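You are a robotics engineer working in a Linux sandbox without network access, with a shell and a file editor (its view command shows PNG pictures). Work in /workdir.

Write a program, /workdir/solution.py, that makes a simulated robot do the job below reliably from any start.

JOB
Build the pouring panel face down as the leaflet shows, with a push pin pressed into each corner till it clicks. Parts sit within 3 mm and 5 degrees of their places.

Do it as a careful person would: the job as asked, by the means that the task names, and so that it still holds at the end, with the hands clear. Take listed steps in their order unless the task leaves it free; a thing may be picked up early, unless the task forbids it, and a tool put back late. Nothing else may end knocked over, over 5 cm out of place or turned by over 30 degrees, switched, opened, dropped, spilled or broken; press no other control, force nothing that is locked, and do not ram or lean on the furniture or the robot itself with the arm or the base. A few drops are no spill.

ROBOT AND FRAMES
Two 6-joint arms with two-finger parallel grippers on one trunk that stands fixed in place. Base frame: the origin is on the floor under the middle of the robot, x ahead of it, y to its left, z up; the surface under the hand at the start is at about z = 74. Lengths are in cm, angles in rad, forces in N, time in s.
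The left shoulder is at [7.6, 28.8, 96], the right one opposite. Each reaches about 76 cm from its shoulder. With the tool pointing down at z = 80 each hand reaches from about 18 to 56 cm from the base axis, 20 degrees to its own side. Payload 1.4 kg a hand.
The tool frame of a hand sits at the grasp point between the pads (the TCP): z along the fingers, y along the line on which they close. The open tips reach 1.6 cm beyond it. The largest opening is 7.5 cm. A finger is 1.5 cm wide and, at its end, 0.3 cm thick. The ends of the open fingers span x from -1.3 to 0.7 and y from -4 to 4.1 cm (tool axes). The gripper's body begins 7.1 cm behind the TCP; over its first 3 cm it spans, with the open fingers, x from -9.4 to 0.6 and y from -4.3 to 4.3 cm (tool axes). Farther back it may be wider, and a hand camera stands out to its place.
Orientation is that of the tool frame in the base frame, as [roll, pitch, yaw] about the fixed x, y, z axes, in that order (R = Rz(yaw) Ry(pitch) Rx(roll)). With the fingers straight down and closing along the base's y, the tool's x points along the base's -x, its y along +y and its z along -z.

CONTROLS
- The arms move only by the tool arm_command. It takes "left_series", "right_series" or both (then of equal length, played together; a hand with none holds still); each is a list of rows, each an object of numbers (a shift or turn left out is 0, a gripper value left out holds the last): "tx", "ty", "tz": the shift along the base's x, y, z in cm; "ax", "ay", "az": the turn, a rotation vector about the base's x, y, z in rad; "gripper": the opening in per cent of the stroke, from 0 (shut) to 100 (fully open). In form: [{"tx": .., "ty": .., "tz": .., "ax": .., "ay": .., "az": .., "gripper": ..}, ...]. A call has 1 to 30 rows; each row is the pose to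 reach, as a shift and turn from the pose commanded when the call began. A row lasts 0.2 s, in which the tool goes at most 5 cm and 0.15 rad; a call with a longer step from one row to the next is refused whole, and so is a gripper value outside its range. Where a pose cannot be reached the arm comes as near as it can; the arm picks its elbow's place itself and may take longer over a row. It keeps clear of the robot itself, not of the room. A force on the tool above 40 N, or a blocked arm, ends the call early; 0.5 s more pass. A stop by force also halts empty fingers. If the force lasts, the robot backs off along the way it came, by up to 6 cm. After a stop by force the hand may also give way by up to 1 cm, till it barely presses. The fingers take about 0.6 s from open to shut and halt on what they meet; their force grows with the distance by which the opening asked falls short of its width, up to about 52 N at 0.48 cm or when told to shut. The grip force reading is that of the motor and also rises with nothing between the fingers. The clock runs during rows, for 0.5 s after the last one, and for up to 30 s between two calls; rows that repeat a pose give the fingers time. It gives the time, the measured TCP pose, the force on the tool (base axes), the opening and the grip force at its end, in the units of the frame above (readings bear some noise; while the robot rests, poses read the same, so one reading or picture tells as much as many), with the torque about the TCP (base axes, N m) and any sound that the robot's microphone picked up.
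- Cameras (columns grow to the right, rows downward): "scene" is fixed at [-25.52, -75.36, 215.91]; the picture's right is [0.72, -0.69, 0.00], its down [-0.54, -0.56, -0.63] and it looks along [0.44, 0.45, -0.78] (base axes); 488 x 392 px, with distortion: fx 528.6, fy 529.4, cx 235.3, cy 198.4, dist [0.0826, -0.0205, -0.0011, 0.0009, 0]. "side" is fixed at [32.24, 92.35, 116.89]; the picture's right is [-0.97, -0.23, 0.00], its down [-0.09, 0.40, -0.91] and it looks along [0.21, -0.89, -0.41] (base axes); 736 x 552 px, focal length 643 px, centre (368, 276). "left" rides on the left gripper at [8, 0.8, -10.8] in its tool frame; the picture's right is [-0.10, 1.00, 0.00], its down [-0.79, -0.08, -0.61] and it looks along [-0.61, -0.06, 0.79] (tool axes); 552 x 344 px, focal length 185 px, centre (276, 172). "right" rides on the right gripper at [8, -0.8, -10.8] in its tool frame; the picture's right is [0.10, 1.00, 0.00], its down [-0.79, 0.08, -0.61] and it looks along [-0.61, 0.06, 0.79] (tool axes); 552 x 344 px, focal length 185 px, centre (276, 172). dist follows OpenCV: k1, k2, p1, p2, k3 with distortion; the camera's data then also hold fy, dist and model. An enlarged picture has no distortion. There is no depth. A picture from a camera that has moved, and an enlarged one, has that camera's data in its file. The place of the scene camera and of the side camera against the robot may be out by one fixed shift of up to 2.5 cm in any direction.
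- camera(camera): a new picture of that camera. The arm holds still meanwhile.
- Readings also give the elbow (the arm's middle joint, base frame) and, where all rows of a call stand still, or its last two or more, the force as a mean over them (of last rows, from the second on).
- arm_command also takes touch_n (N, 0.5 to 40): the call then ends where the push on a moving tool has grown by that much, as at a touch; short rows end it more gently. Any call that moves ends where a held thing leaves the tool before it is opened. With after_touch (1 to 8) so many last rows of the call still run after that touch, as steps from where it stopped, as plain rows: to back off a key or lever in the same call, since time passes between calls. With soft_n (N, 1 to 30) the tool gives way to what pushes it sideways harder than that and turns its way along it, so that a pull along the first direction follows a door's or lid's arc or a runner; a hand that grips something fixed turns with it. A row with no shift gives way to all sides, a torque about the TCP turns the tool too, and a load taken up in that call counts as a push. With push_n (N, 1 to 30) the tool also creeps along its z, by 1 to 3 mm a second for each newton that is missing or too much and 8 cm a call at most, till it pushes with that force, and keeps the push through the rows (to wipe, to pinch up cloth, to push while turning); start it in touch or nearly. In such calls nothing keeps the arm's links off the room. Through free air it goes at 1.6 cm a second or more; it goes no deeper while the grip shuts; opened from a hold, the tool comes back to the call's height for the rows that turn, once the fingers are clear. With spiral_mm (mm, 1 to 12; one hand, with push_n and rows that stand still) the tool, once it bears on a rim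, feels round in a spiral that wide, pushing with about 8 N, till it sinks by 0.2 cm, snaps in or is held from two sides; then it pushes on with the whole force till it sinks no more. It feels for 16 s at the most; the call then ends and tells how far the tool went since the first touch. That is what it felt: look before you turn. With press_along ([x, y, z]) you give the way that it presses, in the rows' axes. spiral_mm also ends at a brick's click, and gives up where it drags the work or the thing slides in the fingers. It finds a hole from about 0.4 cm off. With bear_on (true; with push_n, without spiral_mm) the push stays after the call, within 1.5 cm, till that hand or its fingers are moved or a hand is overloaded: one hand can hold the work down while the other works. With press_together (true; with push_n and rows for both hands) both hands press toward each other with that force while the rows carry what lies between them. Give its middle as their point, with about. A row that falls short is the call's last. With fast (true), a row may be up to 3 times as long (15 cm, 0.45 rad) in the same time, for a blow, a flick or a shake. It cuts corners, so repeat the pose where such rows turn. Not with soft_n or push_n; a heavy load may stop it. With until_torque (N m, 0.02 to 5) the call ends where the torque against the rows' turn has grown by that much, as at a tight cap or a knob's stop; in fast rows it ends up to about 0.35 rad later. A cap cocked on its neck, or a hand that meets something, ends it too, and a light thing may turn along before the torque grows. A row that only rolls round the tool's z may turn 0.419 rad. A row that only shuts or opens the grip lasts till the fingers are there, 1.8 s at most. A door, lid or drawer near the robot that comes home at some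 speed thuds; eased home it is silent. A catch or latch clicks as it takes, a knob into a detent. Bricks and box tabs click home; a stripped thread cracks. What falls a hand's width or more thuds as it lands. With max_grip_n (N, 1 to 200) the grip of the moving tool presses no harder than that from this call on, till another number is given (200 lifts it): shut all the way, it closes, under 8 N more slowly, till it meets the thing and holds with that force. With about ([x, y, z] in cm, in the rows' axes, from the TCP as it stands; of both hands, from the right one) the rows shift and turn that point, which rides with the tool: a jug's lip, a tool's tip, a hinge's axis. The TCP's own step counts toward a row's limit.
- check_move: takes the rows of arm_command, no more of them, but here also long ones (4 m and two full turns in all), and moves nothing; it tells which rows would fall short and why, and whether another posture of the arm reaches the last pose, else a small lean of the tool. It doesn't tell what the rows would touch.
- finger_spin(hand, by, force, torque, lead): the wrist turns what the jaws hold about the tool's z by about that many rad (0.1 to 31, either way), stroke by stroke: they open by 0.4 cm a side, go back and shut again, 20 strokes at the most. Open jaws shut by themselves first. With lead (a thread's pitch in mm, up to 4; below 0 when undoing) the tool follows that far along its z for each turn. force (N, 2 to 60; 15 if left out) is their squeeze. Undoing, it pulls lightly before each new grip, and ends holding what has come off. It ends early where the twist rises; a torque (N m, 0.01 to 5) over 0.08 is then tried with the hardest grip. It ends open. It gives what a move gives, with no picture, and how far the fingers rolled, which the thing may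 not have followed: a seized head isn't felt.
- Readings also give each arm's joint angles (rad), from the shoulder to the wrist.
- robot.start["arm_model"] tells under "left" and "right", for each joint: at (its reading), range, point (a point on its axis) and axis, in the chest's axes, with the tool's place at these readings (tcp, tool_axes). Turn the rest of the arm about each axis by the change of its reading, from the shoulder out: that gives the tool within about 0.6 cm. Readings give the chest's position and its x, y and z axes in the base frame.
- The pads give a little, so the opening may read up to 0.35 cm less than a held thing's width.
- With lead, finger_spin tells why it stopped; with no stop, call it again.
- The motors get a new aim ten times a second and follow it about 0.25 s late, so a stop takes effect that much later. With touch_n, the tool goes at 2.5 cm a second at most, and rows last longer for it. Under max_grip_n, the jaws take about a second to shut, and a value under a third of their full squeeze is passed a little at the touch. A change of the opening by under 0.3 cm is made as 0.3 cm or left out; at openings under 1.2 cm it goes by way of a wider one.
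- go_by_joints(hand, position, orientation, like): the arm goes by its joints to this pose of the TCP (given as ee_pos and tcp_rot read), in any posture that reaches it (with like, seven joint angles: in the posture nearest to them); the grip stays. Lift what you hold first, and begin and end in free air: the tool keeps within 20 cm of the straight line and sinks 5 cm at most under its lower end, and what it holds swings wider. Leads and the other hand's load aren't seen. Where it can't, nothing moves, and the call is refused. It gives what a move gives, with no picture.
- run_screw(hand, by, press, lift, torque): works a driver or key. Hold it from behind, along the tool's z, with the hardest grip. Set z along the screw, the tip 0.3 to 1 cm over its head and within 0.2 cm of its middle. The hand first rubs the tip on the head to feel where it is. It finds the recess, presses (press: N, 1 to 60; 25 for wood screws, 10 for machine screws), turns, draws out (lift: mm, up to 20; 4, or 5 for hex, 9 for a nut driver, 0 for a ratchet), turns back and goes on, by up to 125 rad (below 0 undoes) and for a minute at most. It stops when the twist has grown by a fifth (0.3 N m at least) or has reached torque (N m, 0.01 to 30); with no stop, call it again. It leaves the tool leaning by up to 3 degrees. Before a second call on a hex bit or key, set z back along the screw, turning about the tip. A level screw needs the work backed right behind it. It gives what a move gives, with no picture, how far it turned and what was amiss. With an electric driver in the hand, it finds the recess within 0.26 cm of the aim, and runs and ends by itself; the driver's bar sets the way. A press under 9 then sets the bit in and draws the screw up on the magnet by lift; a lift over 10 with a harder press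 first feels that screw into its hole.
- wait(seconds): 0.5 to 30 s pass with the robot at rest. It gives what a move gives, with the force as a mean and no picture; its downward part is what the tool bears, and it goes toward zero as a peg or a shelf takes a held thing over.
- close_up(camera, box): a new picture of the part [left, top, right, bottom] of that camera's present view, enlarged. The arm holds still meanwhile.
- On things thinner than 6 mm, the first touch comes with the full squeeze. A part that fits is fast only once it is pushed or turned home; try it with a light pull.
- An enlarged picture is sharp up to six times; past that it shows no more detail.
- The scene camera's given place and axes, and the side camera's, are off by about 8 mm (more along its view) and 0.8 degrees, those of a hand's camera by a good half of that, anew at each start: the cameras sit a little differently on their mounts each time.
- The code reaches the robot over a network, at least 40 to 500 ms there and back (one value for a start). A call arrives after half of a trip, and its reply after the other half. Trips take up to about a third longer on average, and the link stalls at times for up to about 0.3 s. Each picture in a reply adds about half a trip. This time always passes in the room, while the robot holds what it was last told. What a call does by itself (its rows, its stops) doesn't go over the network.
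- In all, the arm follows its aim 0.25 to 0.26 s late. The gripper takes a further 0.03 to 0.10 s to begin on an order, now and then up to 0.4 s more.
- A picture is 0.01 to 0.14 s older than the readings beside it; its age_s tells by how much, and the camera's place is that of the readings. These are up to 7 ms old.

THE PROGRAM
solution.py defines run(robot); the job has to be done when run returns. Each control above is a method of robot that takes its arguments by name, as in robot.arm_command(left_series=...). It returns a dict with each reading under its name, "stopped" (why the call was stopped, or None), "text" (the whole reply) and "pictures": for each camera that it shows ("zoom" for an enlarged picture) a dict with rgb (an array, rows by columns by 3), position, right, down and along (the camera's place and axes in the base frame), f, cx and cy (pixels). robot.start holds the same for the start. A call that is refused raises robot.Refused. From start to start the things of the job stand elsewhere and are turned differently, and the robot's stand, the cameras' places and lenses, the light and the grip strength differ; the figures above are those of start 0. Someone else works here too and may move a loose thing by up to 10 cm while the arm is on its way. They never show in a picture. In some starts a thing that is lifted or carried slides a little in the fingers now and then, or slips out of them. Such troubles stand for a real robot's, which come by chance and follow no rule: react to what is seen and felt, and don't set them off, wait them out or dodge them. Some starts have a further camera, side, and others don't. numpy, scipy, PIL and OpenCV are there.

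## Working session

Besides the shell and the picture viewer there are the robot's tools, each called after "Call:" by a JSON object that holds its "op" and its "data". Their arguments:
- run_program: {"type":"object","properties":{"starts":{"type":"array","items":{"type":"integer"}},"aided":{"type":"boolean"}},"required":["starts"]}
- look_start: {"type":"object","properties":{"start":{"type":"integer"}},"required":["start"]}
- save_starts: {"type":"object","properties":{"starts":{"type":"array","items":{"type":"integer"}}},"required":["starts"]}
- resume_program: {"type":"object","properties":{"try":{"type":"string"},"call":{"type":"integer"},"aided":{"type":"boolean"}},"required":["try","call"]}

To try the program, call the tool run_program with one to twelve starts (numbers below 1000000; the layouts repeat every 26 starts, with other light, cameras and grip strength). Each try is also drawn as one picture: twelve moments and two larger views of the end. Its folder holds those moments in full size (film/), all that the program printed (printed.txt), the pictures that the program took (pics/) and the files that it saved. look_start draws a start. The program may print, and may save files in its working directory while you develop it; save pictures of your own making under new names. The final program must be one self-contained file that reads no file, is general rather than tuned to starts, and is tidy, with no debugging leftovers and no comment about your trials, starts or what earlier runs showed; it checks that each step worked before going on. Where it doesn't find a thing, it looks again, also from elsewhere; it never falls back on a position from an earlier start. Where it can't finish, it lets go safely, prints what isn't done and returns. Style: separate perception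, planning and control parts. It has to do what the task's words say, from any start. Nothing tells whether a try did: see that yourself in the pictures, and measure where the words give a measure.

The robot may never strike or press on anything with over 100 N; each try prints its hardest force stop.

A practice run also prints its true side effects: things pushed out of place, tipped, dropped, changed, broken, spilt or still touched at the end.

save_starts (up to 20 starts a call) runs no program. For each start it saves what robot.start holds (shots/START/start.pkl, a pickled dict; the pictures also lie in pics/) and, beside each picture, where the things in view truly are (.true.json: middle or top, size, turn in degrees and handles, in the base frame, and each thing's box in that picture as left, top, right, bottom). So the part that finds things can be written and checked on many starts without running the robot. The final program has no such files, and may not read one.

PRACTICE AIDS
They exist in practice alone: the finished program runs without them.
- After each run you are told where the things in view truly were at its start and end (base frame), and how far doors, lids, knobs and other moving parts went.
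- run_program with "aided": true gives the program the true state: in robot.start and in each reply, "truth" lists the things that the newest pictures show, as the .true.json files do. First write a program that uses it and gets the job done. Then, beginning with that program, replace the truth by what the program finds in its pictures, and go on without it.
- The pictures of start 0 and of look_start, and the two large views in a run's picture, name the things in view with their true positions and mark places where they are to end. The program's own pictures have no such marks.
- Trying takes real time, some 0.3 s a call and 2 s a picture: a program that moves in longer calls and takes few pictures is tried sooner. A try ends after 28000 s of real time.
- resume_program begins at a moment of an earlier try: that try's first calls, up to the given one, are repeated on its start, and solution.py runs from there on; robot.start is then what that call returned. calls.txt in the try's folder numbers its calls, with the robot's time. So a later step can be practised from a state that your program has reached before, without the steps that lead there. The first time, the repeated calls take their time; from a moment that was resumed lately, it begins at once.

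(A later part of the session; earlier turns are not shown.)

```bash
cd /workdir; cat src/a_base.py src/b_shapes.py
```

```text
"""Builds the pouring panel: long bars, short bars, corner blocks, push pins.

Geometry     poses and the shapes of the parts
Perception   finds parts and fits their edges in the pictures
Kinematics   the arms, and what their readings leave out
Planning     grasps, free places and clear paths
Control      moves, grips and presses
Job          the steps of the leaflet, each checked before the next

Lengths are in cm, angles in rad, forces in N; poses are 4 x 4 matrices, or stacks of them.
"""
import collections
import contextlib
import functools
import itertools

import cv2
import numpy as np
from scipy.linalg import eigh
from scipy.optimize import least_squares
from scipy.spatial import ConvexHull
from scipy.spatial.transform import Rotation


class Trouble(Exception):
    """A step did not go as planned."""


# ================================================================= geometry

UP = np.array([0.0, 0.0, 1.0])
DEG = np.pi / 180


def rot_about(axis, angle):
    a, b = (axis + 1) % 3, (axis + 2) % 3
    rot = np.zeros(np.shape(angle) + (3, 3))
    rot[..., axis, axis] = 1
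    rot[..., a, a] = rot[..., b, b] = np.cos(angle)
    rot[..., b, a] = np.sin(angle)
    rot[..., a, b] = -rot[..., b, a]
    return rot


rot_x, rot_y, rot_z = (functools.partial(rot_about, axis) for axis in range(3))


def rot_of(vector):
    return cv2.Rodrigues(np.array(vector, float))[0]


def vector_of(rot):
    return Rotation.from_matrix(rot.reshape(-1, 3, 3)).as_rotvec().reshape(rot.shape[:-1])


def make_pose(rot=np.eye(3), at=(0, 0, 0)):
    pose = np.zeros(np.broadcast_shapes(rot.shape[:-2], np.shape(at)[:-1]) + (4, 4))
    pose[..., :3, :3], pose[..., :3, 3], pose[..., 3, 3] = rot, at, 1
    return pose


def flat_pose(x, y, z, yaw=0.0):
    return make_pose(rot_z(yaw), np.stack(np.broadcast_arrays(x, y, z), -1))


def inverse(pose):
    rot = pose[..., :3, :3].swapaxes(-1, -2)
    return make_pose(rot, -(rot @ pose[..., :3, 3:])[..., 0])


def carry(pose, points):
    at = pose[..., None, :3, 3] if pose.ndim > 2 and np.ndim(points) > 1 else pose[..., :3, 3]
    return np.asarray(points, float) @ pose[..., :3, :3].swapaxes(-1, -2) + at


def shifted(pose, by):
    return make_pose(pose[..., :3, :3], pose[..., :3, 3] + by)


def raised(pose, by):
    return shifted(pose, np.multiply.outer(by, UP))


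def nudged(pose, step):
    """The pose shifted by step[:3] and turned about its own origin by step[3:]."""
    return make_pose(rot_of(step[3:]) @ pose[..., :3, :3], pose[..., :3, 3] + step[:3])


def swung(pose, middle, angle):
    """The pose turned about the upright through a point."""
    return make_pose(rot_z(angle), middle) @ shifted(pose, -middle)


def step_between(old, new):
    turn = vector_of(new[..., :3, :3] @ old[..., :3, :3].swapaxes(-1, -2))
    return np.concatenate([new[..., :3, 3] - old[..., :3, 3], turn], -1)


def yaw_of(pose):
    return np.arctan2(pose[..., 1, 0], pose[..., 0, 0])


def wrap(angle):
    return (angle + np.pi) % (2 * np.pi) - np.pi


def norm(vectors):
    return np.linalg.norm(vectors, axis=-1)


def unit(vectors):
    vectors = np.asarray(vectors, float)
    return vectors / np.maximum(norm(vectors), 1e-12)[..., None]


def angle_between(a, b):
    return np.arccos(np.clip((unit(a) * unit(b)).sum(-1), -1, 1))


def turn_onto(a, b):
    """The smallest rotation that takes direction a to direction b."""
    return rot_of(unit(np.cross(a, b)) * angle_between(a, b))


def rolled(pose, toward):
    """The pose turned about its own z till its y is as near as it can be to a direction."""
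    x, y, _ = toward @ pose[:3, :3]
    return pose @ make_pose(rot_z(np.arctan2(-x, y)))


def grid(*axes):
    """Every combination of the axes' values, as one flat array for each axis."""
    return [axis.ravel() for axis in np.meshgrid(*axes, indexing='ij')]



TABLE, MAT, WOOD, DOWEL, CHERRY, BLUE, STEEL, HAND, HOLE, CARD = range(10)


class Shape:
    """Convex solids, with the edges of them that a camera can see."""

    def __init__(self, name):
        self.name = name
        self.solids = []     # (face normals, face offsets, material, middle, radius)
        self.corners = []    # the solids' vertices
        self.lines = []      # (from, to)
        self.rings = []      # (middle, radius, is a hole); their axis is z
        self.cones = []      # (x, y, lower (radius, z), upper (radius, z))

    def solid(self, points, material):
        points = np.array(points, float)
        faces = np.unique(ConvexHull(points).equations.round(7), axis=0)
        middle = (points.min(0) + points.max(0)) / 2
        self.solids.append((faces[:, :3], -faces[:, 3], material, middle, norm(points - middle).max()))
        self.corners.append(points)

    def prism(self, outline, low, high, material):
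        self.solid([(x, y, z) for x, y in outline for z in (low, high)], material)
        for a, b in zip(outline, outline[1:] + outline[:1]):
            for line in (((*a, low), (*b, low)), ((*a, high), (*b, high)), ((*a, low), (*a, high))):
                self.lines.append(np.array(line, float))

    def box(self, x0, x1, y0, y1, low, high, material):
        self.prism([(x0, y0), (x1, y0), (x1, y1), (x0, y1)], low, high, material)

    def turned(self, x, y, profile, material):
        """A convex body of revolution; profile lists (radius, z)."""
        around = np.arange(20) * np.pi / 10
        self.solid([(x + r * np.cos(a), y + r * np.sin(a), z) for r, z in profile for a in around], material)
        self.cones += [(x, y, *pair) for pair in zip(profile, profile[1:])]

    def ring(self, x, y, z, radius, hole=False):
        self.rings.append((np.array([x, y, z], float), radius, hole))

    def edge_points(self, eye, spacing):
        """Points on the edges as seen from eye, their tangents, and which lie on a hole's rim."""
        lines = list(self.lines)
        for x, y, (r0, z0), (r1, z1) in self.cones:
            away = eye - (x, y, z0)
            cosine = (r0 + (r1 - r0) / (z1 - z0) * away[2]) / max(norm(away[:2]), 1e-6)
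            if abs(cosine) < 0.9:
                for a in np.arctan2(away[1], away[0]) + np.arccos(cosine) * np.array([1, -1]):
                    lines.append(np.array([(x + r * np.cos(a), y + r * np.sin(a), z) for r, z in ((r0, z0), (r1, z1))]))
        points, tangents, holes = [], [], []
        for a, b in lines:
            n = int(np.clip(round(norm(b - a) / spacing), 1, 150))
            points.append(a + np.outer((np.arange(n) + 0.5) / n, b - a))
            tangents.append(np.tile(unit(b - a), (n, 1)))
            holes.append(np.zeros(n, bool))
        for middle, radius, hole in self.rings:
            n = int(np.clip(2 * np.pi * radius / spacing, 10, 48))
            a = np.arange(n) * 2 * np.pi / n
            points.append(middle + radius * np.c_[np.cos(a), np.sin(a), 0 * a])
            tangents.append(np.c_[-np.sin(a), np.cos(a), 0 * a])
            holes.append(np.full(n, hole))
        return np.vstack(points), np.vstack(tangents), np.concatenate(holes)

    def cast(self, eye, rays, shrink=0.0):
        """Where rays from eye first meet the shape (in ray lengths), the material and the normal there."""
        first = np.full(len(rays), np.inf)
        material = np.zeros(len(rays), int)
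        normal = np.zeros((len(rays), 3))
        heading = unit(rays)
        for normals, offsets, stuff, middle, radius in self.solids:
            to_middle = middle - eye
            near = np.flatnonzero(to_middle @ to_middle - (heading @ to_middle) ** 2 < (radius + abs(shrink)) ** 2)
            if not len(near):
                continue
            slope = rays[near] @ normals.T + 1e-12
            reach = (offsets - shrink - normals @ eye) / slope
            entries = np.where(slope < 0, reach, -np.inf)
            entry = entries.max(1)
            hit = (entry < np.where(slope > 0, reach, np.inf).min(1)) & (entry > 0) & (entry < first[near])
            first[near[hit]] = entry[hit]
            material[near[hit]] = stuff
            normal[near[hit]] = normals[entries[hit].argmax(1)]
        return first, material, normal

    def distance(self, points):
        """How far points lie outside the shape; near its corners a little less than that."""
        return np.min([(points @ normals.T - offsets).max(1) for normals, offsets, *_ in self.solids], axis=0)

    def bounds(self):
        corners = np.vstack(self.corners)
        return corners.min(0), corners.max(0)

    def skin(self):
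        """Points all over the surface, closer together on small solids."""
        found = []
        for corners, (*_, radius) in zip(self.corners, self.solids):
            spacing = 0.45 if radius < 3 else 0.9
            points = [corners]
            for triangle in corners[ConvexHull(corners).simplices]:
                count = int(norm(triangle - np.roll(triangle, 1, 0)).max() / spacing * 2) + 2
                u, v = grid(*[np.linspace(0, 1, count)] * 2)
                points.append(np.c_[u, v, 1 - u - v][u + v < 1.001] @ triangle)
            points = np.vstack(points)
            points = points[np.unique(np.round(points / spacing), axis=0, return_index=True)[1]]
            found += [points, corners[:12]]
        return np.vstack(found)


TABLE_Z = 74.0
MAT_THICK = 0.3
PANEL_HALF = np.array([10.15, 12.7])
PANEL_THICK = 0.6
PANEL_Z = TABLE_Z + MAT_THICK + PANEL_THICK
BAR_HALF_WIDTH = 1.2
BAR_HEIGHT = 2.0
DOWELS = (PANEL_HALF - BAR_HALF_WIDTH) * [(1, 1), (-1, 1), (-1, -1), (1, -1)]
DOWEL_RADIUS = 0.49
DOWEL_HEIGHT = 2.5
HOLE_RADIUS = 0.54
BLOCK_HALF = 2.8
BLOCK_PLATE = 0.5
BLOCK_HEIGHT = 1.9
BLOCK_HOLE = np.array([-1.6, -1.6, BLOCK_HEIGHT])
NEEDLE = 1.2
PIN_HEIGHT = 3.09
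PIN_RADIUS = 1.29
PIN_HEAD = np.array([0, 0, 2.82])
PIN_WIDTH = 2.0
PIN_SLOPE = 5.4 * DEG
FINGER_TIP = 1.52
FULL_GAP = 7.5


def panel_shape():
    """Origin: the middle of the upper face; y runs along the long sides."""
    shape = Shape('panel')
    shape.box(-PANEL_HALF[0], PANEL_HALF[0], -PANEL_HALF[1], PANEL_HALF[1], -PANEL_THICK, 0, WOOD)
    for x, y in DOWELS:
        shape.turned(x, y, [(DOWEL_RADIUS, 0), (DOWEL_RADIUS, DOWEL_HEIGHT - 0.2), (0.36, DOWEL_HEIGHT)], DOWEL)
        shape.ring(x, y, 0, DOWEL_RADIUS)
        shape.ring(x, y, DOWEL_HEIGHT, 0.26, hole=True)
    return shape


def mat_shape():
    shape = Shape('mat')
    shape.box(-13, 13, -15.5, 15.5, 0, MAT_THICK, MAT)
    return shape


def bar_shape(name, half, lap_below):
    """Origin: the middle of the underside; x runs along the bar."""
    shape = Shape(name)
    w, shoulder = BAR_HALF_WIDTH, half - 2 * BAR_HALF_WIDTH
    low, high = (0, BAR_HEIGHT / 2) if lap_below else (BAR_HEIGHT / 2, BAR_HEIGHT)
    shape.box(-half, half, -w, w, low, high, WOOD)
    shape.box(-shoulder, shoulder, -w, w, BAR_HEIGHT - high, BAR_HEIGHT - low, WOOD)
    for x in (w - half, half - w):
        shape.ring(x, 0, high, HOLE_RADIUS, hole=True)
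        shape.ring(x, 0, low, HOLE_RADIUS, hole=True)
    return shape


def block_shape():
    """Origin: under the middle of the plate, level with the foot's sole; the hole lies toward -x, -y."""
    shape = Shape('corner block')
    h, cut, inner = BLOCK_HALF, 1.2, -0.35
    shape.prism([(-h, -h), (h, -h), (h, cut), (cut, h), (-h, h)], BLOCK_HEIGHT - BLOCK_PLATE, BLOCK_HEIGHT, CHERRY)
    shape.prism([(inner, inner), (h, inner), (h, cut), (cut, h), (inner, h)], 0, BLOCK_HEIGHT - BLOCK_PLATE, CHERRY)
    shape.ring(*BLOCK_HOLE, HOLE_RADIUS, hole=True)
    shape.ring(*BLOCK_HOLE[:2], BLOCK_HEIGHT - BLOCK_PLATE, HOLE_RADIUS, hole=True)
    return shape


def pin_shape():
    """Origin: the root of the needle; z runs from there to the head."""
    shape = Shape('push pin')
    shape.turned(0, 0, [(PIN_RADIUS, 0), (PIN_RADIUS, 0.16), (1.21, 0.34), (0.75, 0.75)], BLUE)
    shape.turned(0, 0, [(0.75, 0.75), (0.65, 2.4)], BLUE)
    shape.turned(0, 0, [(0.65, 2.4), (1.01, 2.65), (1.01, 2.99), (0.89, PIN_HEIGHT)], BLUE)
    shape.turned(0, 0, [(0.09, -NEEDLE), (0.09, 0)], STEEL)
    for radius, z in ((PIN_RADIUS, 0), (PIN_RADIUS, 0.16), (1.01, 2.65), (1.01, 2.99), (0.89, PIN_HEIGHT)):
        shape.ring(0, 0, z, radius)
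    return shape


def rack_shape():
    shape = Shape('rack')
    shape.box(-11, 11, -1.8, 1.8, 0, 1.6, WOOD)
    return shape


def leaflet_shape():
    """Origin: the middle of the front foot; the board leans back along x."""
    shape = Shape('leaflet')
    shape.solid([(x, y, z) for x, z in ((0, 0), (15.2, 26.4), (18.5, 0)) for y in (-21, 21)], CARD)
    board = np.array([(0, -21, 0), (0, 21, 0), (15.2, 21, 26.4), (15.2, -21, 26.4)])
    shape.lines += zip(board, np.roll(board, 1, 0))
    return shape


def block_of(name, *limits):
    shape = Shape(name)
    shape.box(*limits, HAND)
    return shape


def stand_shape():
    """The robot's own stand and the feet of its arms, with the room that it keeps around them; in the base frame."""
    shape = Shape('stand')
    profile = (-20, 70), (17.5, 70), (17.5, 85), (15, 90), (-20, 90)
    shape.solid([(x, y, z) for x, z in profile for y in (-45, 45)], HAND)
    for y in (-29, 29):
        shape.turned(7, y, [(7, 90), (7, 101)], HAND)
    return shape


@functools.lru_cache(maxsize=None)
def hand_shape(gap, side):
    """The gripper and its camera in the tool frame; side is -1 for the left hand and 1 for the right."""
    shape = Shape('hand')
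    tip = [(0.73, FINGER_TIP, 0.25), (-0.45, FINGER_TIP, 0.25), (0.73, -1.3, 0.65), (-3.1, -1.3, 0.65)]
    root = tip[2:] + [(0.73, -5.4, 2.4), (-9.2, -5.5, 2.4), (0.73, -7, 2.4), (-9.2, -7, 2.4)]
    for outward, outline in itertools.product((-1, 1), (tip, root)):
        shape.solid([(x, outward * (gap / 2 + y), z) for x, z, thick in outline for y in (0, thick)], HAND)
    shape.solid(list(itertools.product((-9.4, 0.7), (-4.3, 4.3), (-9.2, -6.4))), HAND)
    shape.solid(list(itertools.product((-7.3, -1.5), (-2.9, 2.9), (-14.3, -9.2))), HAND)
    shape.solid(list(itertools.product((7.7, 10.3), np.array([-1.4, 1.4]) - 0.8 * side, (-13.6, -10.9))), HAND)
    return shape


PANEL = panel_shape()
MAT_SHAPE = mat_shape()
LONG_BAR = bar_shape('long bar', PANEL_HALF[1], True)
SHORT_BAR = bar_shape('short bar', PANEL_HALF[0], False)
BLOCK = block_shape()
PIN = pin_shape()
RACK = rack_shape()
LEAFLET = leaflet_shape()
STAND = stand_shape()
BARS = (LONG_BAR, SHORT_BAR)
PARTS = {LONG_BAR: 2, SHORT_BAR: 2, BLOCK: 4, PIN: 4}


def lying_pin(x, y, level, yaw):
    """A pin on its side with its middle over x, y and its head toward yaw."""
    middle = flat_pose(x, y, level + PIN_RADIUS - 1.5 * PIN_SLOPE, yaw)
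    return middle @ make_pose(rot_y(np.pi / 2 + PIN_SLOPE)) @ make_pose(at=(0, 0, -1.5))


def rested(shape, rot):
    """The pose in which a shape, so turned, touches level ground with its middle over the origin."""
    x, y, _ = rot @ np.mean(shape.bounds, 0)
    return make_pose(rot, (-x, -y, -(np.vstack(shape.corners) @ rot[2]).min()))


class Body:
    """A shape at a pose."""

    def __init__(self, shape, pose=np.eye(4)):
        self.shape = shape
        self.base = None    # the body or hand that this one rides on
        self.pose = pose

    @property
    def pose(self):
        return self.local if self.base is None else self.base.pose @ self.local

    @pose.setter
    def pose(self, pose):
        self.local = pose if self.base is None else inverse(self.base.pose) @ pose

    def ride_on(self, base):
        pose = self.pose
        self.base = base
        self.pose = pose

    @property
    def middle(self):
        return carry(self.pose, np.mean(self.shape.bounds, 0))

    def cast(self, eye, rays, shrink=0.0):
        pose = self.pose
        rot = pose[:3, :3]
        first, material, normal = self.shape.cast((eye - pose[:3, 3]) @ rot, rays @ rot, shrink)
        return first, material, normal @ rot.T

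    def clearance(self, points, within):
        """How near the points come to the body, or within if none comes that near."""
        pose = self.pose
        local = (points - pose[:3, 3]) @ pose[:3, :3]
        low, high = self.shape.bounds
        local = local[((local > low - within) & (local < high + within)).all(1)]
        return min(within, self.shape.distance(local).min()) if len(local) else within

    def corners(self):
        return carry(self.pose, np.vstack(self.shape.corners))


def cast_all(bodies, eye, rays, shrink=0.0):
    first = np.full(len(rays), np.inf)
    material = np.full(len(rays), TABLE)
    normal = np.tile(UP, (len(rays), 1))
    for body in bodies:
        reach, stuff, face = body.cast(eye, rays, shrink)
        nearer = reach < first
        first[nearer], material[nearer], normal[nearer] = reach[nearer], stuff[nearer], face[nearer]
    return first, material, normal


class Scene:
    """What is known to stand where."""

    def __init__(self):
        self.things = []
        self.guards = [Body(STAND)]     # spaces to keep out of
        self.panel = self.mat = None
        self.panel_lost = False
        self.extent = None              # points that are surely on the table
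        self.last_seen = {}             # by shape: where a part went missing

    def forget(self, part):
        self.things.remove(part)
        self.last_seen[part.shape] = part.middle

    def without(self, *bodies):
        return [thing for thing in self.things if thing not in bodies]

    def parts(self, shape):
        return [thing for thing in self.things if thing.shape is shape]

    def loose(self, shape):
        return [part for part in self.parts(shape) if part.base is not self.panel]

    def lying(self):
        return [thing for thing in self.things if thing.shape in PARTS and thing.base is None]

    def due(self):
        """The kind of part that is to be mounted next."""
        return next((shape for shape, count in PARTS.items() if len(self.parts(shape)) - len(self.loose(shape)) < count), None)

    def on_panel(self, part):
        """Whether any of a part is over the panel or right beside it."""
        return np.all(np.abs(carry(inverse(self.panel.pose) @ part.pose, part.shape.skin)[:, :2]) < PANEL_HALF + 0.5, axis=1).any()

    def assembly(self):
        return [self.panel] + [thing for thing in self.things if thing.base is self.panel]

    def clearance(self, points, *ignored):
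        """How near the points come to anything, up to 2 cm; the leaflet is given a wider berth."""
        gaps = [points[:, 2].min() - TABLE_Z]
        for body in self.guards + self.without(*ignored):
            berth = 1.0 if body.shape is LEAFLET else 0.0
            gaps.append(body.clearance(points, 2 + berth) - berth)
        return min(gaps)

    def room(self, points, *ignored):
        """How near the points come to a thing other than the table and the mat, up to 2 cm."""
        return min(thing.clearance(points, 2.0) for thing in self.without(self.mat, *ignored))

    def level(self, places, *ignored):
        """The height of whatever is uppermost at each place."""
        eye = np.r_[np.mean(places, 0)[:2], 1e4]
        rays = np.c_[places[:, :2], np.full(len(places), TABLE_Z)] - eye
        return 1e4 + np.minimum(cast_all(self.without(*ignored), eye, rays)[0], 1) * rays[:, 2]


class Relief:
    """The height of whatever is uppermost, as a map of the table."""

    STEP = 0.4
    CORNER = np.array([10, -70])

    def __init__(self, scene, *ignored):
        cells = np.indices((210, 380)).reshape(2, -1).T
        self.heights = np.float32(scene.level(self.CORNER + self.STEP * cells, *ignored).reshape(210, 380))

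    def under(self, points, within=0.0, spread=cv2.dilate):
        """The greatest height, or with erode the least, that near to each point."""
        disc = cv2.getStructuringElement(cv2.MORPH_ELLIPSE, (2 * round(within / self.STEP) + 1,) * 2)
        cells = np.clip(np.round((points[..., :2] - self.CORNER) / self.STEP), 0, np.subtract(self.heights.shape, 1)).astype(int)
        return spread(self.heights, disc)[cells[..., 0], cells[..., 1]]
```

```bash
cd /workdir; cat src/f_plan.py
```

```text
# ================================================================= planning

def strain(arm, q):
    """How awkward each set of joint angles is; infinite where the arm can't take it."""
    low, high = np.maximum(arm.low, (-1.9, -0.6, 0.46, -9, -9, -9)), np.minimum(arm.high, (1.9, 9, 2.7, 9, 9, 9))
    room = np.minimum(q - low, high - q)
    return np.where(room.min(-1) > 0.06, (soft(room, 0.35, 0) ** 2).sum(-1), np.inf)


def outline(hand, gap=None):
    """Points all over the hand and its load, in the tool frame."""
    points = hand_shape(round(hand.gap if gap is None else gap, 1), hand.arm.side).skin
    return points if hand.load is None else np.vstack([points, carry(hand.load.local, hand.load.shape.skin)])


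def route(scene, hand, goal, gap=None):
    """Joint angles to pass through on a clear way to the goal, or None."""
    arm, points = hand.arm, outline(hand, gap)

    def room(tool):
        return scene.clearance(carry(tool, points), hand.load)

    def drawn_back(q, back, up):
        pose = arm.frames(q)[-1]
        return arm.bounded(arm.solve(shifted(pose, up * UP - back * unit((pose[:3, 3] - arm.root) * (1, 1, 0)))))

    def clear(path):
        tools = arm.tool(np.vstack([np.linspace(a, b, 60) for a, b in zip(path, path[1:])]))
        steps = step_between(tools[:-1], tools[1:])
        gone = np.r_[0, np.cumsum(norm(steps[:, :3]) + 15 * norm(steps[:, 3:]))]
        margins = np.minimum(1.3, np.minimum(first + 0.3 * gone, last + 0.3 * (gone[-1] - gone)) - 0.6)
        samples = np.random.default_rng(0).permutation(np.unique(gone // 1.5, return_index=True)[1])
        return all(room(tools[k]) > margins[k] for k in samples)

    first, last = room(arm.tool(hand.q)), room(arm.tool(goal))
    for back, up in ((0, 0), (0, 4), (0, 8), (6, 8), (-6, 10), (12, 12), (0, 18), (16, 18), (24, 14)):
        path = [hand.q, drawn_back(hand.q, back, up), drawn_back(goal, back, up), goal] if up else [hand.q, goal]
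        if clear(path):
            return path[1:]
    return None


class Lookouts:
    """Poses all over one arm's range from which its camera can look at the table."""

    def __init__(self, hand):
        self.hand = hand
        draw = functools.partial(np.random.default_rng(0).uniform, size=4000)
        heading, out = hand.arm.side * draw(-0.8, 1.3), draw(20, 56)
        at = np.c_[hand.arm.root[:2] + out[:, None] * np.c_[np.cos(heading), np.sin(heading)], draw(82, 110)]
        tools = tool_pose(at, heading + draw(-2, 2), draw(-38, 55) * DEG) @ make_pose(rot_x(draw(-0.25, 0.25)))
        q = hand.arm.solve(tools)
        self.q = q[strain(hand.arm, q) < 0.6]

    def sight(self, points):
        """How well each point is seen from each lookout, from 0 to 1."""
        lens = View(self.hand.lens, self.hand.camera())
        free = cv2.dilate(lens.cover(self.hand.in_view(lens.camera)), np.ones((13, 13))) == 0
        free[:8] = free[-8:] = free[:, :8] = free[:, -8:] = False
        cameras = self.hand.arm.tool(self.q) @ self.hand.arm.mount()
        local = carry(inverse(cameras), points)
        pixels = local[..., :2] / np.maximum(local[..., 2:], 1e-3) * lens.focal + lens.centre
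        column, row = np.moveaxis(np.clip(pixels, 0, lens.size - 1).astype(int), -1, 0)
        far = norm(local)
        steep = (cameras[:, None, 2, 3] - points[:, 2]) / far
        return free[row, column] * soft(steep, 0.42, 0.72) * soft(far, 75, 42)

    def best(self, scene, merit):
        """The best lookout that the arm has a clear way to: its index and that way."""
        points = outline(self.hand)
        for k in np.argsort(-merit)[:np.sum(merit > 0)]:
            if scene.clearance(carry(self.hand.arm.tool(self.q[k]), points), self.hand.load) > 1.5:
                path = route(scene, self.hand, self.q[k])
                if path is not None:
                    return k, path
        raise Trouble('there is no place to look from')


HOVER = 5.5
RELAY_COST = 2.5
EASY = 3.5      # the most that taking a part should cost
FAR = 57.0      # from an arm; a part beyond this is near the end of its reach
RUN_UP = 1.4    # from a rake to the part, as a stroke begins
HANDY_X = 42.0
PRESS_POINT = np.array([-0.1, 0, 0.42])
PRESS_FORCE = 26.0


# A tool pose in a part's frame, the part's width there, and the opening to come with. A final grasp will do for
# mounting the part, an exact one allows no leeway, and one with a tilt is for setting the part down at that tilt.
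Grasp = collections.namedtuple('Grasp', 'pose width opening cost final exact tilt', defaults=(True, False, None))


def pads_on(point, yaw, lean, depth):
    """The tool pose whose pads hold a point, with the lowest corner of their tips that far below it."""
    rot = tool_pose((0, 0, 0), yaw, lean)[:3, :3]
    tip, inward = rot @ (0.14, 0, FINGER_TIP), rot @ (-0.2, 0, -0.98)
    lowest = min((rot @ (x, 0, FINGER_TIP))[2] for x in (0.73, -0.45))
    return make_pose(rot, point - tip - inward * (lowest + depth - tip[2]) / inward[2])


def bar_grasps(shape):
    """To mount a bar it is held near one end, so that the camera sees that end's hole and its dowel."""
    hole = shape.bounds[1][0] - BAR_HALF_WIDTH
    return [Grasp(flat_pose(0, 0, 0, flip) @ pads_on((along - hole, 0, 1.0), 0, lean * DEG, 0.7), 2 * BAR_HALF_WIDTH, 4.2,
                  (lean - 8) ** 2 / 2500 + {6: 0.0, 7.5: 0.6}.get(along, 0.1), 4 < along < 8)
            for flip in (0, np.pi) for along in (2.8, 4.5, 6, 7.5, hole) for lean in range(-25, 46, 10)]


def block_grasps():
    """The plate lies on the bars at the end, so to mount it the pads take it over its foot, and only just."""
    holds = [(side, 0.7, 0.35) for side in range(4)] + [(side, -1.9, 0.6) for side in range(2)]
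    return [Grasp(pads_on((along * (1 - side % 2), along * (side % 2), 1.65), side * np.pi / 2, lean * DEG, depth),
                  2 * BLOCK_HALF, FULL_GAP, (lean - 5) ** 2 / 2500 + 0.5 * (along < 0), along > 0)
            for side, along, depth in holds for lean in range(-25, 46, 10)]


def pin_grasps():
    """A lying pin is taken by its head, with the tool leaning so far that it can then hold the pin upright.

    Where the fingers can't get at it from the sides, it is taken from end to end to be laid elsewhere.
    """
    pin = lying_pin(0, 0, 0, 0)
    head, middle = carry(pin, PIN_HEAD), carry(pin, np.mean(PIN.bounds, 0))
    final = {(0, -38): 0.1, (0, -35): 0.0, (0, -30): 0.2, (180, 45): 12.0}
    ways = {(yaw, lean): (lean - 5) ** 2 / 5000 for yaw in (0, 180) for lean in range(-25, 46, 10)} | final
    across = [Grasp(inverse(pin) @ pads_on(head, yaw * DEG, lean * DEG, 0.75), PIN_WIDTH, 3.5, cost, (yaw, lean) in final)
              for (yaw, lean), cost in ways.items()]
    lengthwise = [Grasp(inverse(pin) @ pads_on(middle, yaw * DEG, lean * DEG, 0.9), PIN_HEIGHT + NEEDLE, 6.2,
                        1.5 + (lean - 5) ** 2 / 5000, final=False, exact=True)
                  for yaw in (-90, 90) for lean in range(-15, 46, 10)]
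    return across + lengthwise


def bar_turns(shape):
    """A bar on its side or its back is rolled so far that it falls onto its next side when it is let go."""
    for roll, to in ((90, 38), (-90, -38), (180, 118), (180, 242)):
        rest, tilt = (rested(shape, rot_x(angle * DEG)) for angle in (roll, to))
        _, width, height = np.ptp(carry(rest, np.array(shape.bounds)), axis=0)
        for along, flip, lean in itertools.product((0, -3, 3), (0, np.pi), range(-15, 36, 10)):
            pose = inverse(rest) @ pads_on((along, 0, height - 0.45), flip, lean * DEG, 0.45)
            cost = (lean - 5) ** 2 / 2500 + abs(along) / 5
            yield rest[2, :3], Grasp(pose, width, width + 1.1, cost, False, True, raised(tilt, 0.2))


def block_turns():
    """A block on its back is taken by its foot and stood on its side, from where the usual grasps take it."""
    for foot, tilt, heading in (((1.22, 0.5, 0.45), rot_x(266 * DEG), 90), ((0.5, 1.22, 0.45), rot_y(94 * DEG), 0)):
        rest = rested(BLOCK, rot_x(np.pi))
        for flip, lean in itertools.product((0, 180), (-45, -40, -35, 35, 40, 45, 50)):
            pose = inverse(rest) @ pads_on(carry(rest, foot), (heading + flip) * DEG, lean * DEG, 0.55)
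            yield rest[2, :3], Grasp(pose, 3.15, 4.6, 0.0, False, True, rested(BLOCK, tilt))


GRASPS = {LONG_BAR: bar_grasps(LONG_BAR), SHORT_BAR: bar_grasps(SHORT_BAR), BLOCK: block_grasps(), PIN: pin_grasps()}
TURNS = {LONG_BAR: [*bar_turns(LONG_BAR)], SHORT_BAR: [*bar_turns(SHORT_BAR)], BLOCK: [*block_turns()], PIN: []}


def grasps_for(part):
    """The grasps for a part as it lies: those that turn it over if it needs that."""
    return [grasp for up, grasp in TURNS[part.shape] if up @ part.pose[2, :3] > 0.75] or GRASPS[part.shape]


# For each seat, in the panel's frame, the poses that are equally right there.
SEATS = {LONG_BAR: [flat_pose(x, 0, 0, np.array([-0.5, 0.5]) * np.pi) for x in DOWELS[:2, 0]],
         SHORT_BAR: [flat_pose(0, y, 0, np.array([0, np.pi])) for y in DOWELS[1:3, 1]],
         BLOCK: [flat_pose(*DOWELS[k], DOWEL_HEIGHT, np.array([np.pi + k * np.pi / 2])) @ make_pose(at=-BLOCK_HOLE)
                 for k in range(4)],
         PIN: [flat_pose(x, y, DOWEL_HEIGHT, np.arange(0, 360, 10) * DEG) for x, y in DOWELS]}


def free_seats(scene, shape):
    taken = [part.local[:3, 3] for part in scene.parts(shape) if part.base is scene.panel]
    return [seat for seat in SEATS[shape] if all(norm(seat[0, :3, 3] - place) > 3 for place in taken)]


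def backed(tool, by):
    """The tool pose drawn up by so much, within the plane of its pads."""
    across = tool[..., :3, 1]
    return shifted(tool, by * unit(UP - across * across[..., 2:]))


def hand_fits(scene, arm, tool, opening, *ignored):
    """Whether the open hand is clear there and on its way down; the tips may come down to a surface."""
    skin = hand_shape(opening, arm.side).skin
    tips = skin[:, 2] > -1.25
    return all(scene.clearance(carry(backed(tool, up), skin[~tips]), *ignored) > 0.55
               and scene.clearance(carry(backed(tool, up + 0.55), skin[tips]), *ignored) > 0.25
               for up in (0, 1.5, 3.5))


def leeway(part):
    """Poses a little off a part's own, for which a grasp still takes it, and what they cost."""
    if part.shape is PIN:
        roll, turn = grid((0, -7, 7, -14, 14, -20, 20), (0, -9, 9, -18, 18))
        about, rot = PIN_HEAD, rot_x(turn * DEG) @ rot_z(roll * DEG)
        cost, lift = (roll / 12) ** 2 + np.abs(turn) / 12, 0.024 * np.abs(roll)
    elif part.shape is BLOCK:
        turn = np.array([0, -8, 8, -15, 15])
        about, rot, cost, lift = np.zeros(3), rot_z(turn * DEG), np.abs(turn) / 12, 0 * turn
    else:
        roll = np.array([0, -6, 6, -12, 12])
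        about, rot, cost, lift = UP, rot_x(roll * DEG), np.abs(roll) / 10, 0.035 * np.abs(roll)
    return raised(part.pose @ make_pose(rot, about) @ make_pose(at=-about), lift), cost


def rake_poses(bar, grip, part, way):
    """Poses of a bar that is held at grip, with its other end low behind a part; and what each costs."""
    end = -np.sign(grip[0, 3])
    side, slope, roll, beyond = grid((-1, 1), np.arange(0, 19, 6) * DEG, np.arange(-60, 61, 10) * DEG, (3.2, 1.5))
    rot = rot_z(np.arctan2(way[1], way[0]) + side * np.pi / 2) @ rot_y(end * slope) @ rot_x(roll)
    behind = ((part.middle - part.corners()) @ way).max() + BAR_HALF_WIDTH + RUN_UP
    blade = np.outer(end * (bar.shape.bounds[1][0] - beyond), (1, 0, 0)) + UP
    poses = make_pose(rot, part.middle - behind * way) @ make_pose(at=-blade)
    lowest = carry(poses, np.vstack(bar.shape.corners))[..., 2].min(1)
    return raised(poses, TABLE_Z + 0.45 - lowest), 2 * slope + 1.5 * np.abs(roll) - 0.6 * beyond


Move = collections.namedtuple('Move', 'cost part hand grasp take put seat')
Stroke = collections.namedtuple('Stroke', 'cost move part start shift')


def cheapest_of(options):
    return min(filter(None, options), key=lambda option: option.cost, default=None)


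class Planner:
    """Finds the cheapest way for a part to a seat, laying it down to take it anew up to twice on the way."""

    def __init__(self, scene, hands):
        self.scene, self.hands = scene, hands
        self.failures = {hand: [] for hand in hands}     # tool poses

    @contextlib.contextmanager
    def attempt(self, hand, tool):
        """Remembers where a hand was working if the enclosed step fails."""
        self.failures[hand].append(tool)
        yield
        self.failures[hand].pop()

    def effort(self, hand, tools):
        """The strain of working at each tool pose and of coming to it; more where a step has failed before."""
        arm = hand.arm
        cost = np.maximum(*(strain(arm, arm.motors_for(backed(tools, by), rough=True)) for by in (0, HOVER)))
        for failed in self.failures[hand]:
            cost += 2 * np.exp(-((tools - failed) ** 2 * (2, 2, 2, 0.1)).sum((-1, -2)))
        return cost

    def distance(self, places):
        """How far each place is from the nearer arm."""
        return np.min([norm((places - hand.arm.root)[..., :2]) for hand in self.hands], axis=0)

    def spots(self, part):
        """Poses with level room all round in which a part can be laid on the table or, if it is due, on the panel."""
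        scene, relief = self.scene, Relief(self.scene, part)
        x, y, yaw = np.random.default_rng(0).uniform((20, -55, 0), (62, 62, 2 * np.pi), (30000, 3)).T
        places = np.c_[x, y, relief.under(np.c_[x, y])]
        poses = level_pose(part.shape, *places.T, yaw)
        points, berth = carry(poses, part.shape.skin[::7]), 1.2 if part.shape in BARS else 1.8
        level = relief.under(points, berth).max(1) - relief.under(points, berth, cv2.erode).min(1) < 0.1
        hull = ConvexHull(scene.extent).equations
        on_table = (places[:, 2] < TABLE_Z + 0.05) & ((places[:, :2] @ hull[:, :2].T + hull[:, 2]).max(1) < -2.5)
        on_panel = (np.abs(places[:, 2] - scene.panel.pose[2, 3]) < 0.1) & (part.shape is scene.due())
        return poses[level & (on_table | on_panel) & (self.distance(places) < FAR - 2)][:2500]

    def plan(self, part, seats, relays):
        """The first move of the cheapest way with one of these numbers of relays, or None."""
        scene, held = self.scene, part.base in self.hands
        if (part.base.grasp if held else grasps_for(part)[0]).tilt is not None:
            return self.set_down(part)
        pairs = [(hand, grasp) for hand in self.hands for grasp in GRASPS[part.shape]]
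        starts, start_cost = leeway(part)
        if held:
            pairs.append((part.base, self.present_grasp(part)))
            starts, start_cost = starts[:1], start_cost[:1]
        seats = np.vstack(seats)
        goals = scene.panel.pose @ seats
        poses = np.vstack([starts, goals] + ([self.spots(part)] if any(relays) else []))
        begin, end, spots = np.split(np.arange(len(poses)), np.cumsum([len(starts), len(goals)]))
        cost = np.array([self.effort(hand, poses @ grasp.pose) + grasp.cost / 2 for hand, grasp in pairs])
        cost[:, begin] += start_cost
        cost[np.ix_([grasp.exact for _, grasp in pairs], begin[1:])] = np.inf
        cost[:, end] += 0.1 * (PANEL_HALF[0] - (goals - scene.panel.pose)[:, 0, 3])
        cost[:, spots] += 0.004 * norm(poses[spots, :2, 3] - scene.panel.pose[:2, 3])
        cost[np.ix_([not grasp.final for _, grasp in pairs], end)] = np.inf
        if held:
            cost[:, 0] = np.r_[np.full(len(pairs) - 1, np.inf), 0]
        checked = {(len(pairs) - 1, 0)} if held else set()
        for _ in range(1500):
            total, chain = self.cheapest(cost, begin, end, spots, relays)
            if not np.isfinite(total):
                return None
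            for pair, pose in [step for step in chain if step not in checked]:
                hand, grasp = pairs[pair]
                if not hand_fits(scene, hand.arm, poses[pose] @ grasp.pose, grasp.opening, part):
                    cost[pair, pose] = np.inf
                    break
                checked.add((pair, pose))
            else:
                (pair, first), (_, second) = chain[:2]
                hand, grasp = pairs[pair]
                seat = seats[second - len(starts)] if len(chain) == 2 else None
                return Move(total, part, hand, grasp, poses[first] @ grasp.pose, poses[second], seat)
        return None

    @staticmethod
    def present_grasp(part):
        """How a part is held; it still does for mounting if it is much like one of the grasps for that."""
        pose, planned = inverse(part.local), part.base.grasp
        steps = step_between(pose, np.array([grasp.pose for grasp in GRASPS[part.shape] if grasp.final]))
        final = planned.final and np.any((norm(steps[:, :3]) < 1.3) & (norm(steps[:, 3:]) < 0.45))
        return planned._replace(pose=pose, cost=0.0, final=final)

    @staticmethod
    def cheapest(cost, begin, end, spots, relays):
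        """The cheapest chain of (pair, pose) through the table of costs, and its total."""
        arrive, leave, between = cost[:, begin].min(1), cost[:, end].min(1), cost[:, spots]
        layers, totals = [], [arrive + leave]
        for _ in range(max(relays) if len(spots) else 0):
            laid = arrive[:, None] + between
            taken = laid.min(0) + RELAY_COST + between
            layers.append((laid, taken))
            arrive = taken.min(1)
            totals.append(arrive + leave)
        totals = np.where(np.isin(range(len(totals)), relays)[:, None], totals, np.inf)
        count, pair = np.unravel_index(totals.argmin(), totals.shape)
        chain = [(pair, end[cost[pair, end].argmin()])]
        for laid, taken in reversed(layers[:count]):
            spot = taken[pair].argmin()
            chain.append((pair, spots[spot]))
            pair = laid[:, spot].argmin()
            chain.append((pair, spots[spot]))
        chain.append((pair, begin[cost[pair, begin].argmin()]))
        return totals.min(), chain[::-1]

    def next_move(self, parts, seats, direct=True):
        """The cheapest first move of any of these parts; a cheap direct one is looked for first, where that is allowed."""
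        for relays in ([0], [0, 1, 2]) if direct else ([1, 2],):
            move = cheapest_of(self.plan(part, seats, relays) for part in parts)
            if any(relays) or (move and move.cost < 2 * RELAY_COST):
                return move

    def set_down(self, part):
        """The easiest move that lays a part down anywhere, at the tilt that its grasp asks for; or None."""
        spots, options = self.spots(part), []
        for move in self.holds(part):
            poses = spots if move.grasp.tilt is None else spots @ move.grasp.tilt
            costs = move.cost + self.effort(move.hand, poses @ move.grasp.pose) + 0.01 * norm(poses[:, :3, 3] - part.middle)
            options += [move._replace(cost=costs[k], put=poses[k]) for k in np.argsort(costs)[:80] if np.isfinite(costs[k])]
        return next((move for move in sorted(options, key=lambda move: move.cost)
                     if hand_fits(self.scene, move.hand.arm, move.put @ move.grasp.pose, move.grasp.opening, part)), None)

    def press_pose(self, pin, busy):
        """The hand and the tool pose to press a standing pin home: pads on its head, tips over its flange."""
        yaw, lean = grid(np.arange(0, 360, 10) * DEG, np.arange(0, 36, 5) * DEG)
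        tools = tool_pose(pin.pose[:3, 3] + 1.85 * UP, yaw, lean) @ make_pose(at=-PRESS_POINT)
        options = []
        for hand in self.hands:
            costs = self.effort(hand, tools) + lean + 0.7 * (hand is not busy)
            for k in np.flatnonzero(np.isfinite(costs)):
                q = hand.arm.motors_for(tools[k])
                lag = hand.arm.lag_for(q, -PRESS_FORCE * UP, PRESS_POINT)
                options.append((costs[k] + strain(hand.arm, q + lag) + 40 * lag[3:] @ lag[3:], hand, tools[k]))
        for cost, hand, tool in sorted(options, key=lambda option: option[0]):
            if np.isfinite(cost) and hand_fits(self.scene, hand.arm, tool, 4.0, pin):
                return hand, tool
        raise Trouble('no hand can press a pin')

    def takes(self, part, *ignored):
        """The moves that take a part at ease, one for each hand and grasp that will do; the cheapest first."""
        grasps = grasps_for(part)
        starts, start_cost = leeway(part)
        tools = starts @ np.array([grasp.pose for grasp in grasps])[:, None]
        costs = np.array([self.effort(hand, tools) for hand in self.hands]) + start_cost
        costs += [[grasp.cost / 2] for grasp in grasps]
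        costs[:, [grasp.exact for grasp in grasps], 1:] = np.inf
        while costs.min() < EASY:
            side, kind, start = best = np.unravel_index(costs.argmin(), costs.shape)
            move = Move(costs[best], part, self.hands[side], grasps[kind], tools[kind, start], part.pose, None)
            costs[best] = np.inf
            if hand_fits(self.scene, move.hand.arm, move.take, move.grasp.opening, part, *ignored):
                costs[side, kind] = np.inf
                yield move

    def holds(self, part):
        """The ways to hold a part: as it is held, or else as it can be taken."""
        if part.base in self.hands:
            return [Move(0.0, part, part.base, self.present_grasp(part), None, None, None)]
        return list(self.takes(part))

    def within_reach(self, shape, pose):
        """Whether a part could be taken at a pose, once the other loose parts are out of the way."""
        return any(self.takes(Body(shape, pose), *(part for kind in PARTS for part in self.scene.loose(kind))))

    def stranded(self):
        return [part for part in self.scene.lying() if not self.within_reach(part.shape, part.pose)]

    def rake_shifts(self, part, way):
        """The rake's shifts along a way that would bring a part nearer or into reach, however it turns; with their gains."""
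        near_enough, turns = (54, (-10, 10)) if part.shape in BARS else (60, (0, 60, 120))
        skin, loads = carry(part.pose, part.shape.skin[::3]), [hand.load for hand in self.hands]
        needed, found = min(self.scene.room(skin, part, *loads), 0.6) - 0.1, []
        for length in np.arange(1, 12):
            before, after = (max(self.distance(part.middle + far * way), near_enough) for far in (0, length))
            if after > before + 0.5 or self.scene.room(skin + (length + 0.7) * way, part, *loads) < needed:
                break
            if length in (3, 5, 8, 11):
                poses = shifted(swung(part.pose, part.middle, np.array(turns) * DEG), (length - 0.7) * way)
                gain = before - after + 3 * np.mean([self.within_reach(part.shape, pose) for pose in poses]) - 0.1 * length
                found += [(gain, (length + RUN_UP) * way)] if gain > 1 else []
        return found

    def stroke_is_clear(self, stroke):
        """Whether bar and hand are clear of the other things on their way down, along and up."""
        bar, grasp, arm = stroke.move.part, stroke.move.grasp, stroke.move.hand.arm
        points = np.vstack([carry(inverse(grasp.pose), bar.shape.skin), hand_shape(round(grasp.width, 1), arm.side).skin[::2]])
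        along = shifted(stroke.start @ grasp.pose, np.linspace(stroke.shift, 0 * stroke.shift, 7))
        above = [raised(along[-1], 2.5), backed(raised(along[-1], 1.0), HOVER), raised(along[0], HOVER)]
        return all(self.scene.clearance(carry(tool, points), bar, stroke.part) > 0.44 for tool in [*along, *above])

    def best_stroke(self, part, holds):
        """The best stroke at a part, with a bar held by one of these moves; or None."""
        options = []
        for way in rot_z(np.arange(0, 360, 12) * DEG)[:, 0]:
            shifts = self.rake_shifts(part, way)
            for move in holds if shifts else []:
                grip = move.grasp.pose
                poses, costs = rake_poses(move.part, grip, part, way)
                costs += move.cost + 2 * self.effort(move.hand, poses @ grip)
                best = [k for k in np.argsort(costs)[:12] if np.isfinite(costs[k])]
                for gain, shift in shifts if best else []:
                    totals = costs[best] - gain + self.effort(move.hand, shifted(poses[best], shift) @ grip)
                    options += [Stroke(total, move, part, pose, shift) for total, pose in zip(totals, poses[best]) if total < 2]
        return next(filter(self.stroke_is_clear, sorted(options, key=lambda stroke: stroke.cost)[:4000]), None)

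    def strokes(self):
        """The best stroke for each part out of reach; the bar in hand is preferred, and next a bar that is due."""
        bars, strokes = self.scene.loose(LONG_BAR) + self.scene.loose(SHORT_BAR), []
        for part in self.stranded():
            holds = {}
            for bar in [bar for bar in bars if bar is not part]:
                detour = 0 if bar.base else any(hand.load for hand in self.hands) + (bar.shape is not self.scene.due())
                for move in self.holds(bar):
                    near = norm((part.middle - move.hand.arm.root)[:2]) < 86
                    if near and move.grasp.tilt is None and abs(move.grasp.pose[0, 3]) > 4:
                        kind = move.hand, bar.shape, round(abs(move.grasp.pose[0, 3])), *move.grasp.pose[0, :3].round(2) * np.sign(move.grasp.pose[0, 3])
                        holds[kind] = cheapest_of([holds.get(kind), move._replace(cost=move.cost / 3 + detour)])
            strokes.append(self.best_stroke(part, holds.values()))
        return list(filter(None, strokes))

    def panel_goal(self):
        """Where to draw the panel, or None: on its mat, and so near that the far pins can be pressed firmly."""
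        scene, panel = self.scene, self.scene.panel
        far = self.distance(carry(scene.mat.pose, DOWELS @ np.eye(2, 3))).max()
        step = step_between(panel.pose, shifted(scene.mat.pose, (-np.clip(far - 54.5, 0, 4.2), 0, PANEL_Z - TABLE_Z)))
        goal, assembly = panel.pose, scene.assembly()
        needed = min(scene.room(carry(goal, PANEL.skin), *assembly), 0.5) - 0.1
        for pose in (nudged(panel.pose, share * step) for share in np.linspace(0.1, 1, 10)):
            if scene.room(carry(pose, PANEL.skin), *assembly) < needed:
                break
            goal = pose
        return goal if norm(carry(goal, PANEL.skin) - carry(panel.pose, PANEL.skin)).max() > 2.6 else None

    def panel_move(self, goal):
        """The move that draws the panel to a goal by one of the bars on it, or None."""
        options = []
        for bar in [thing for thing in self.scene.assembly() if thing.shape in BARS]:
            for move in self.takes(bar):
                tool = goal @ inverse(self.scene.panel.pose) @ move.take
                cost = move.cost + self.effort(move.hand, tool) + 0.1 * abs(move.grasp.pose[0, 3])
                if np.isfinite(cost) and hand_fits(self.scene, move.hand.arm, tool, move.grasp.opening, *self.scene.assembly()):
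                    options.append(move._replace(cost=cost, put=goal))
        return cheapest_of(options)
```

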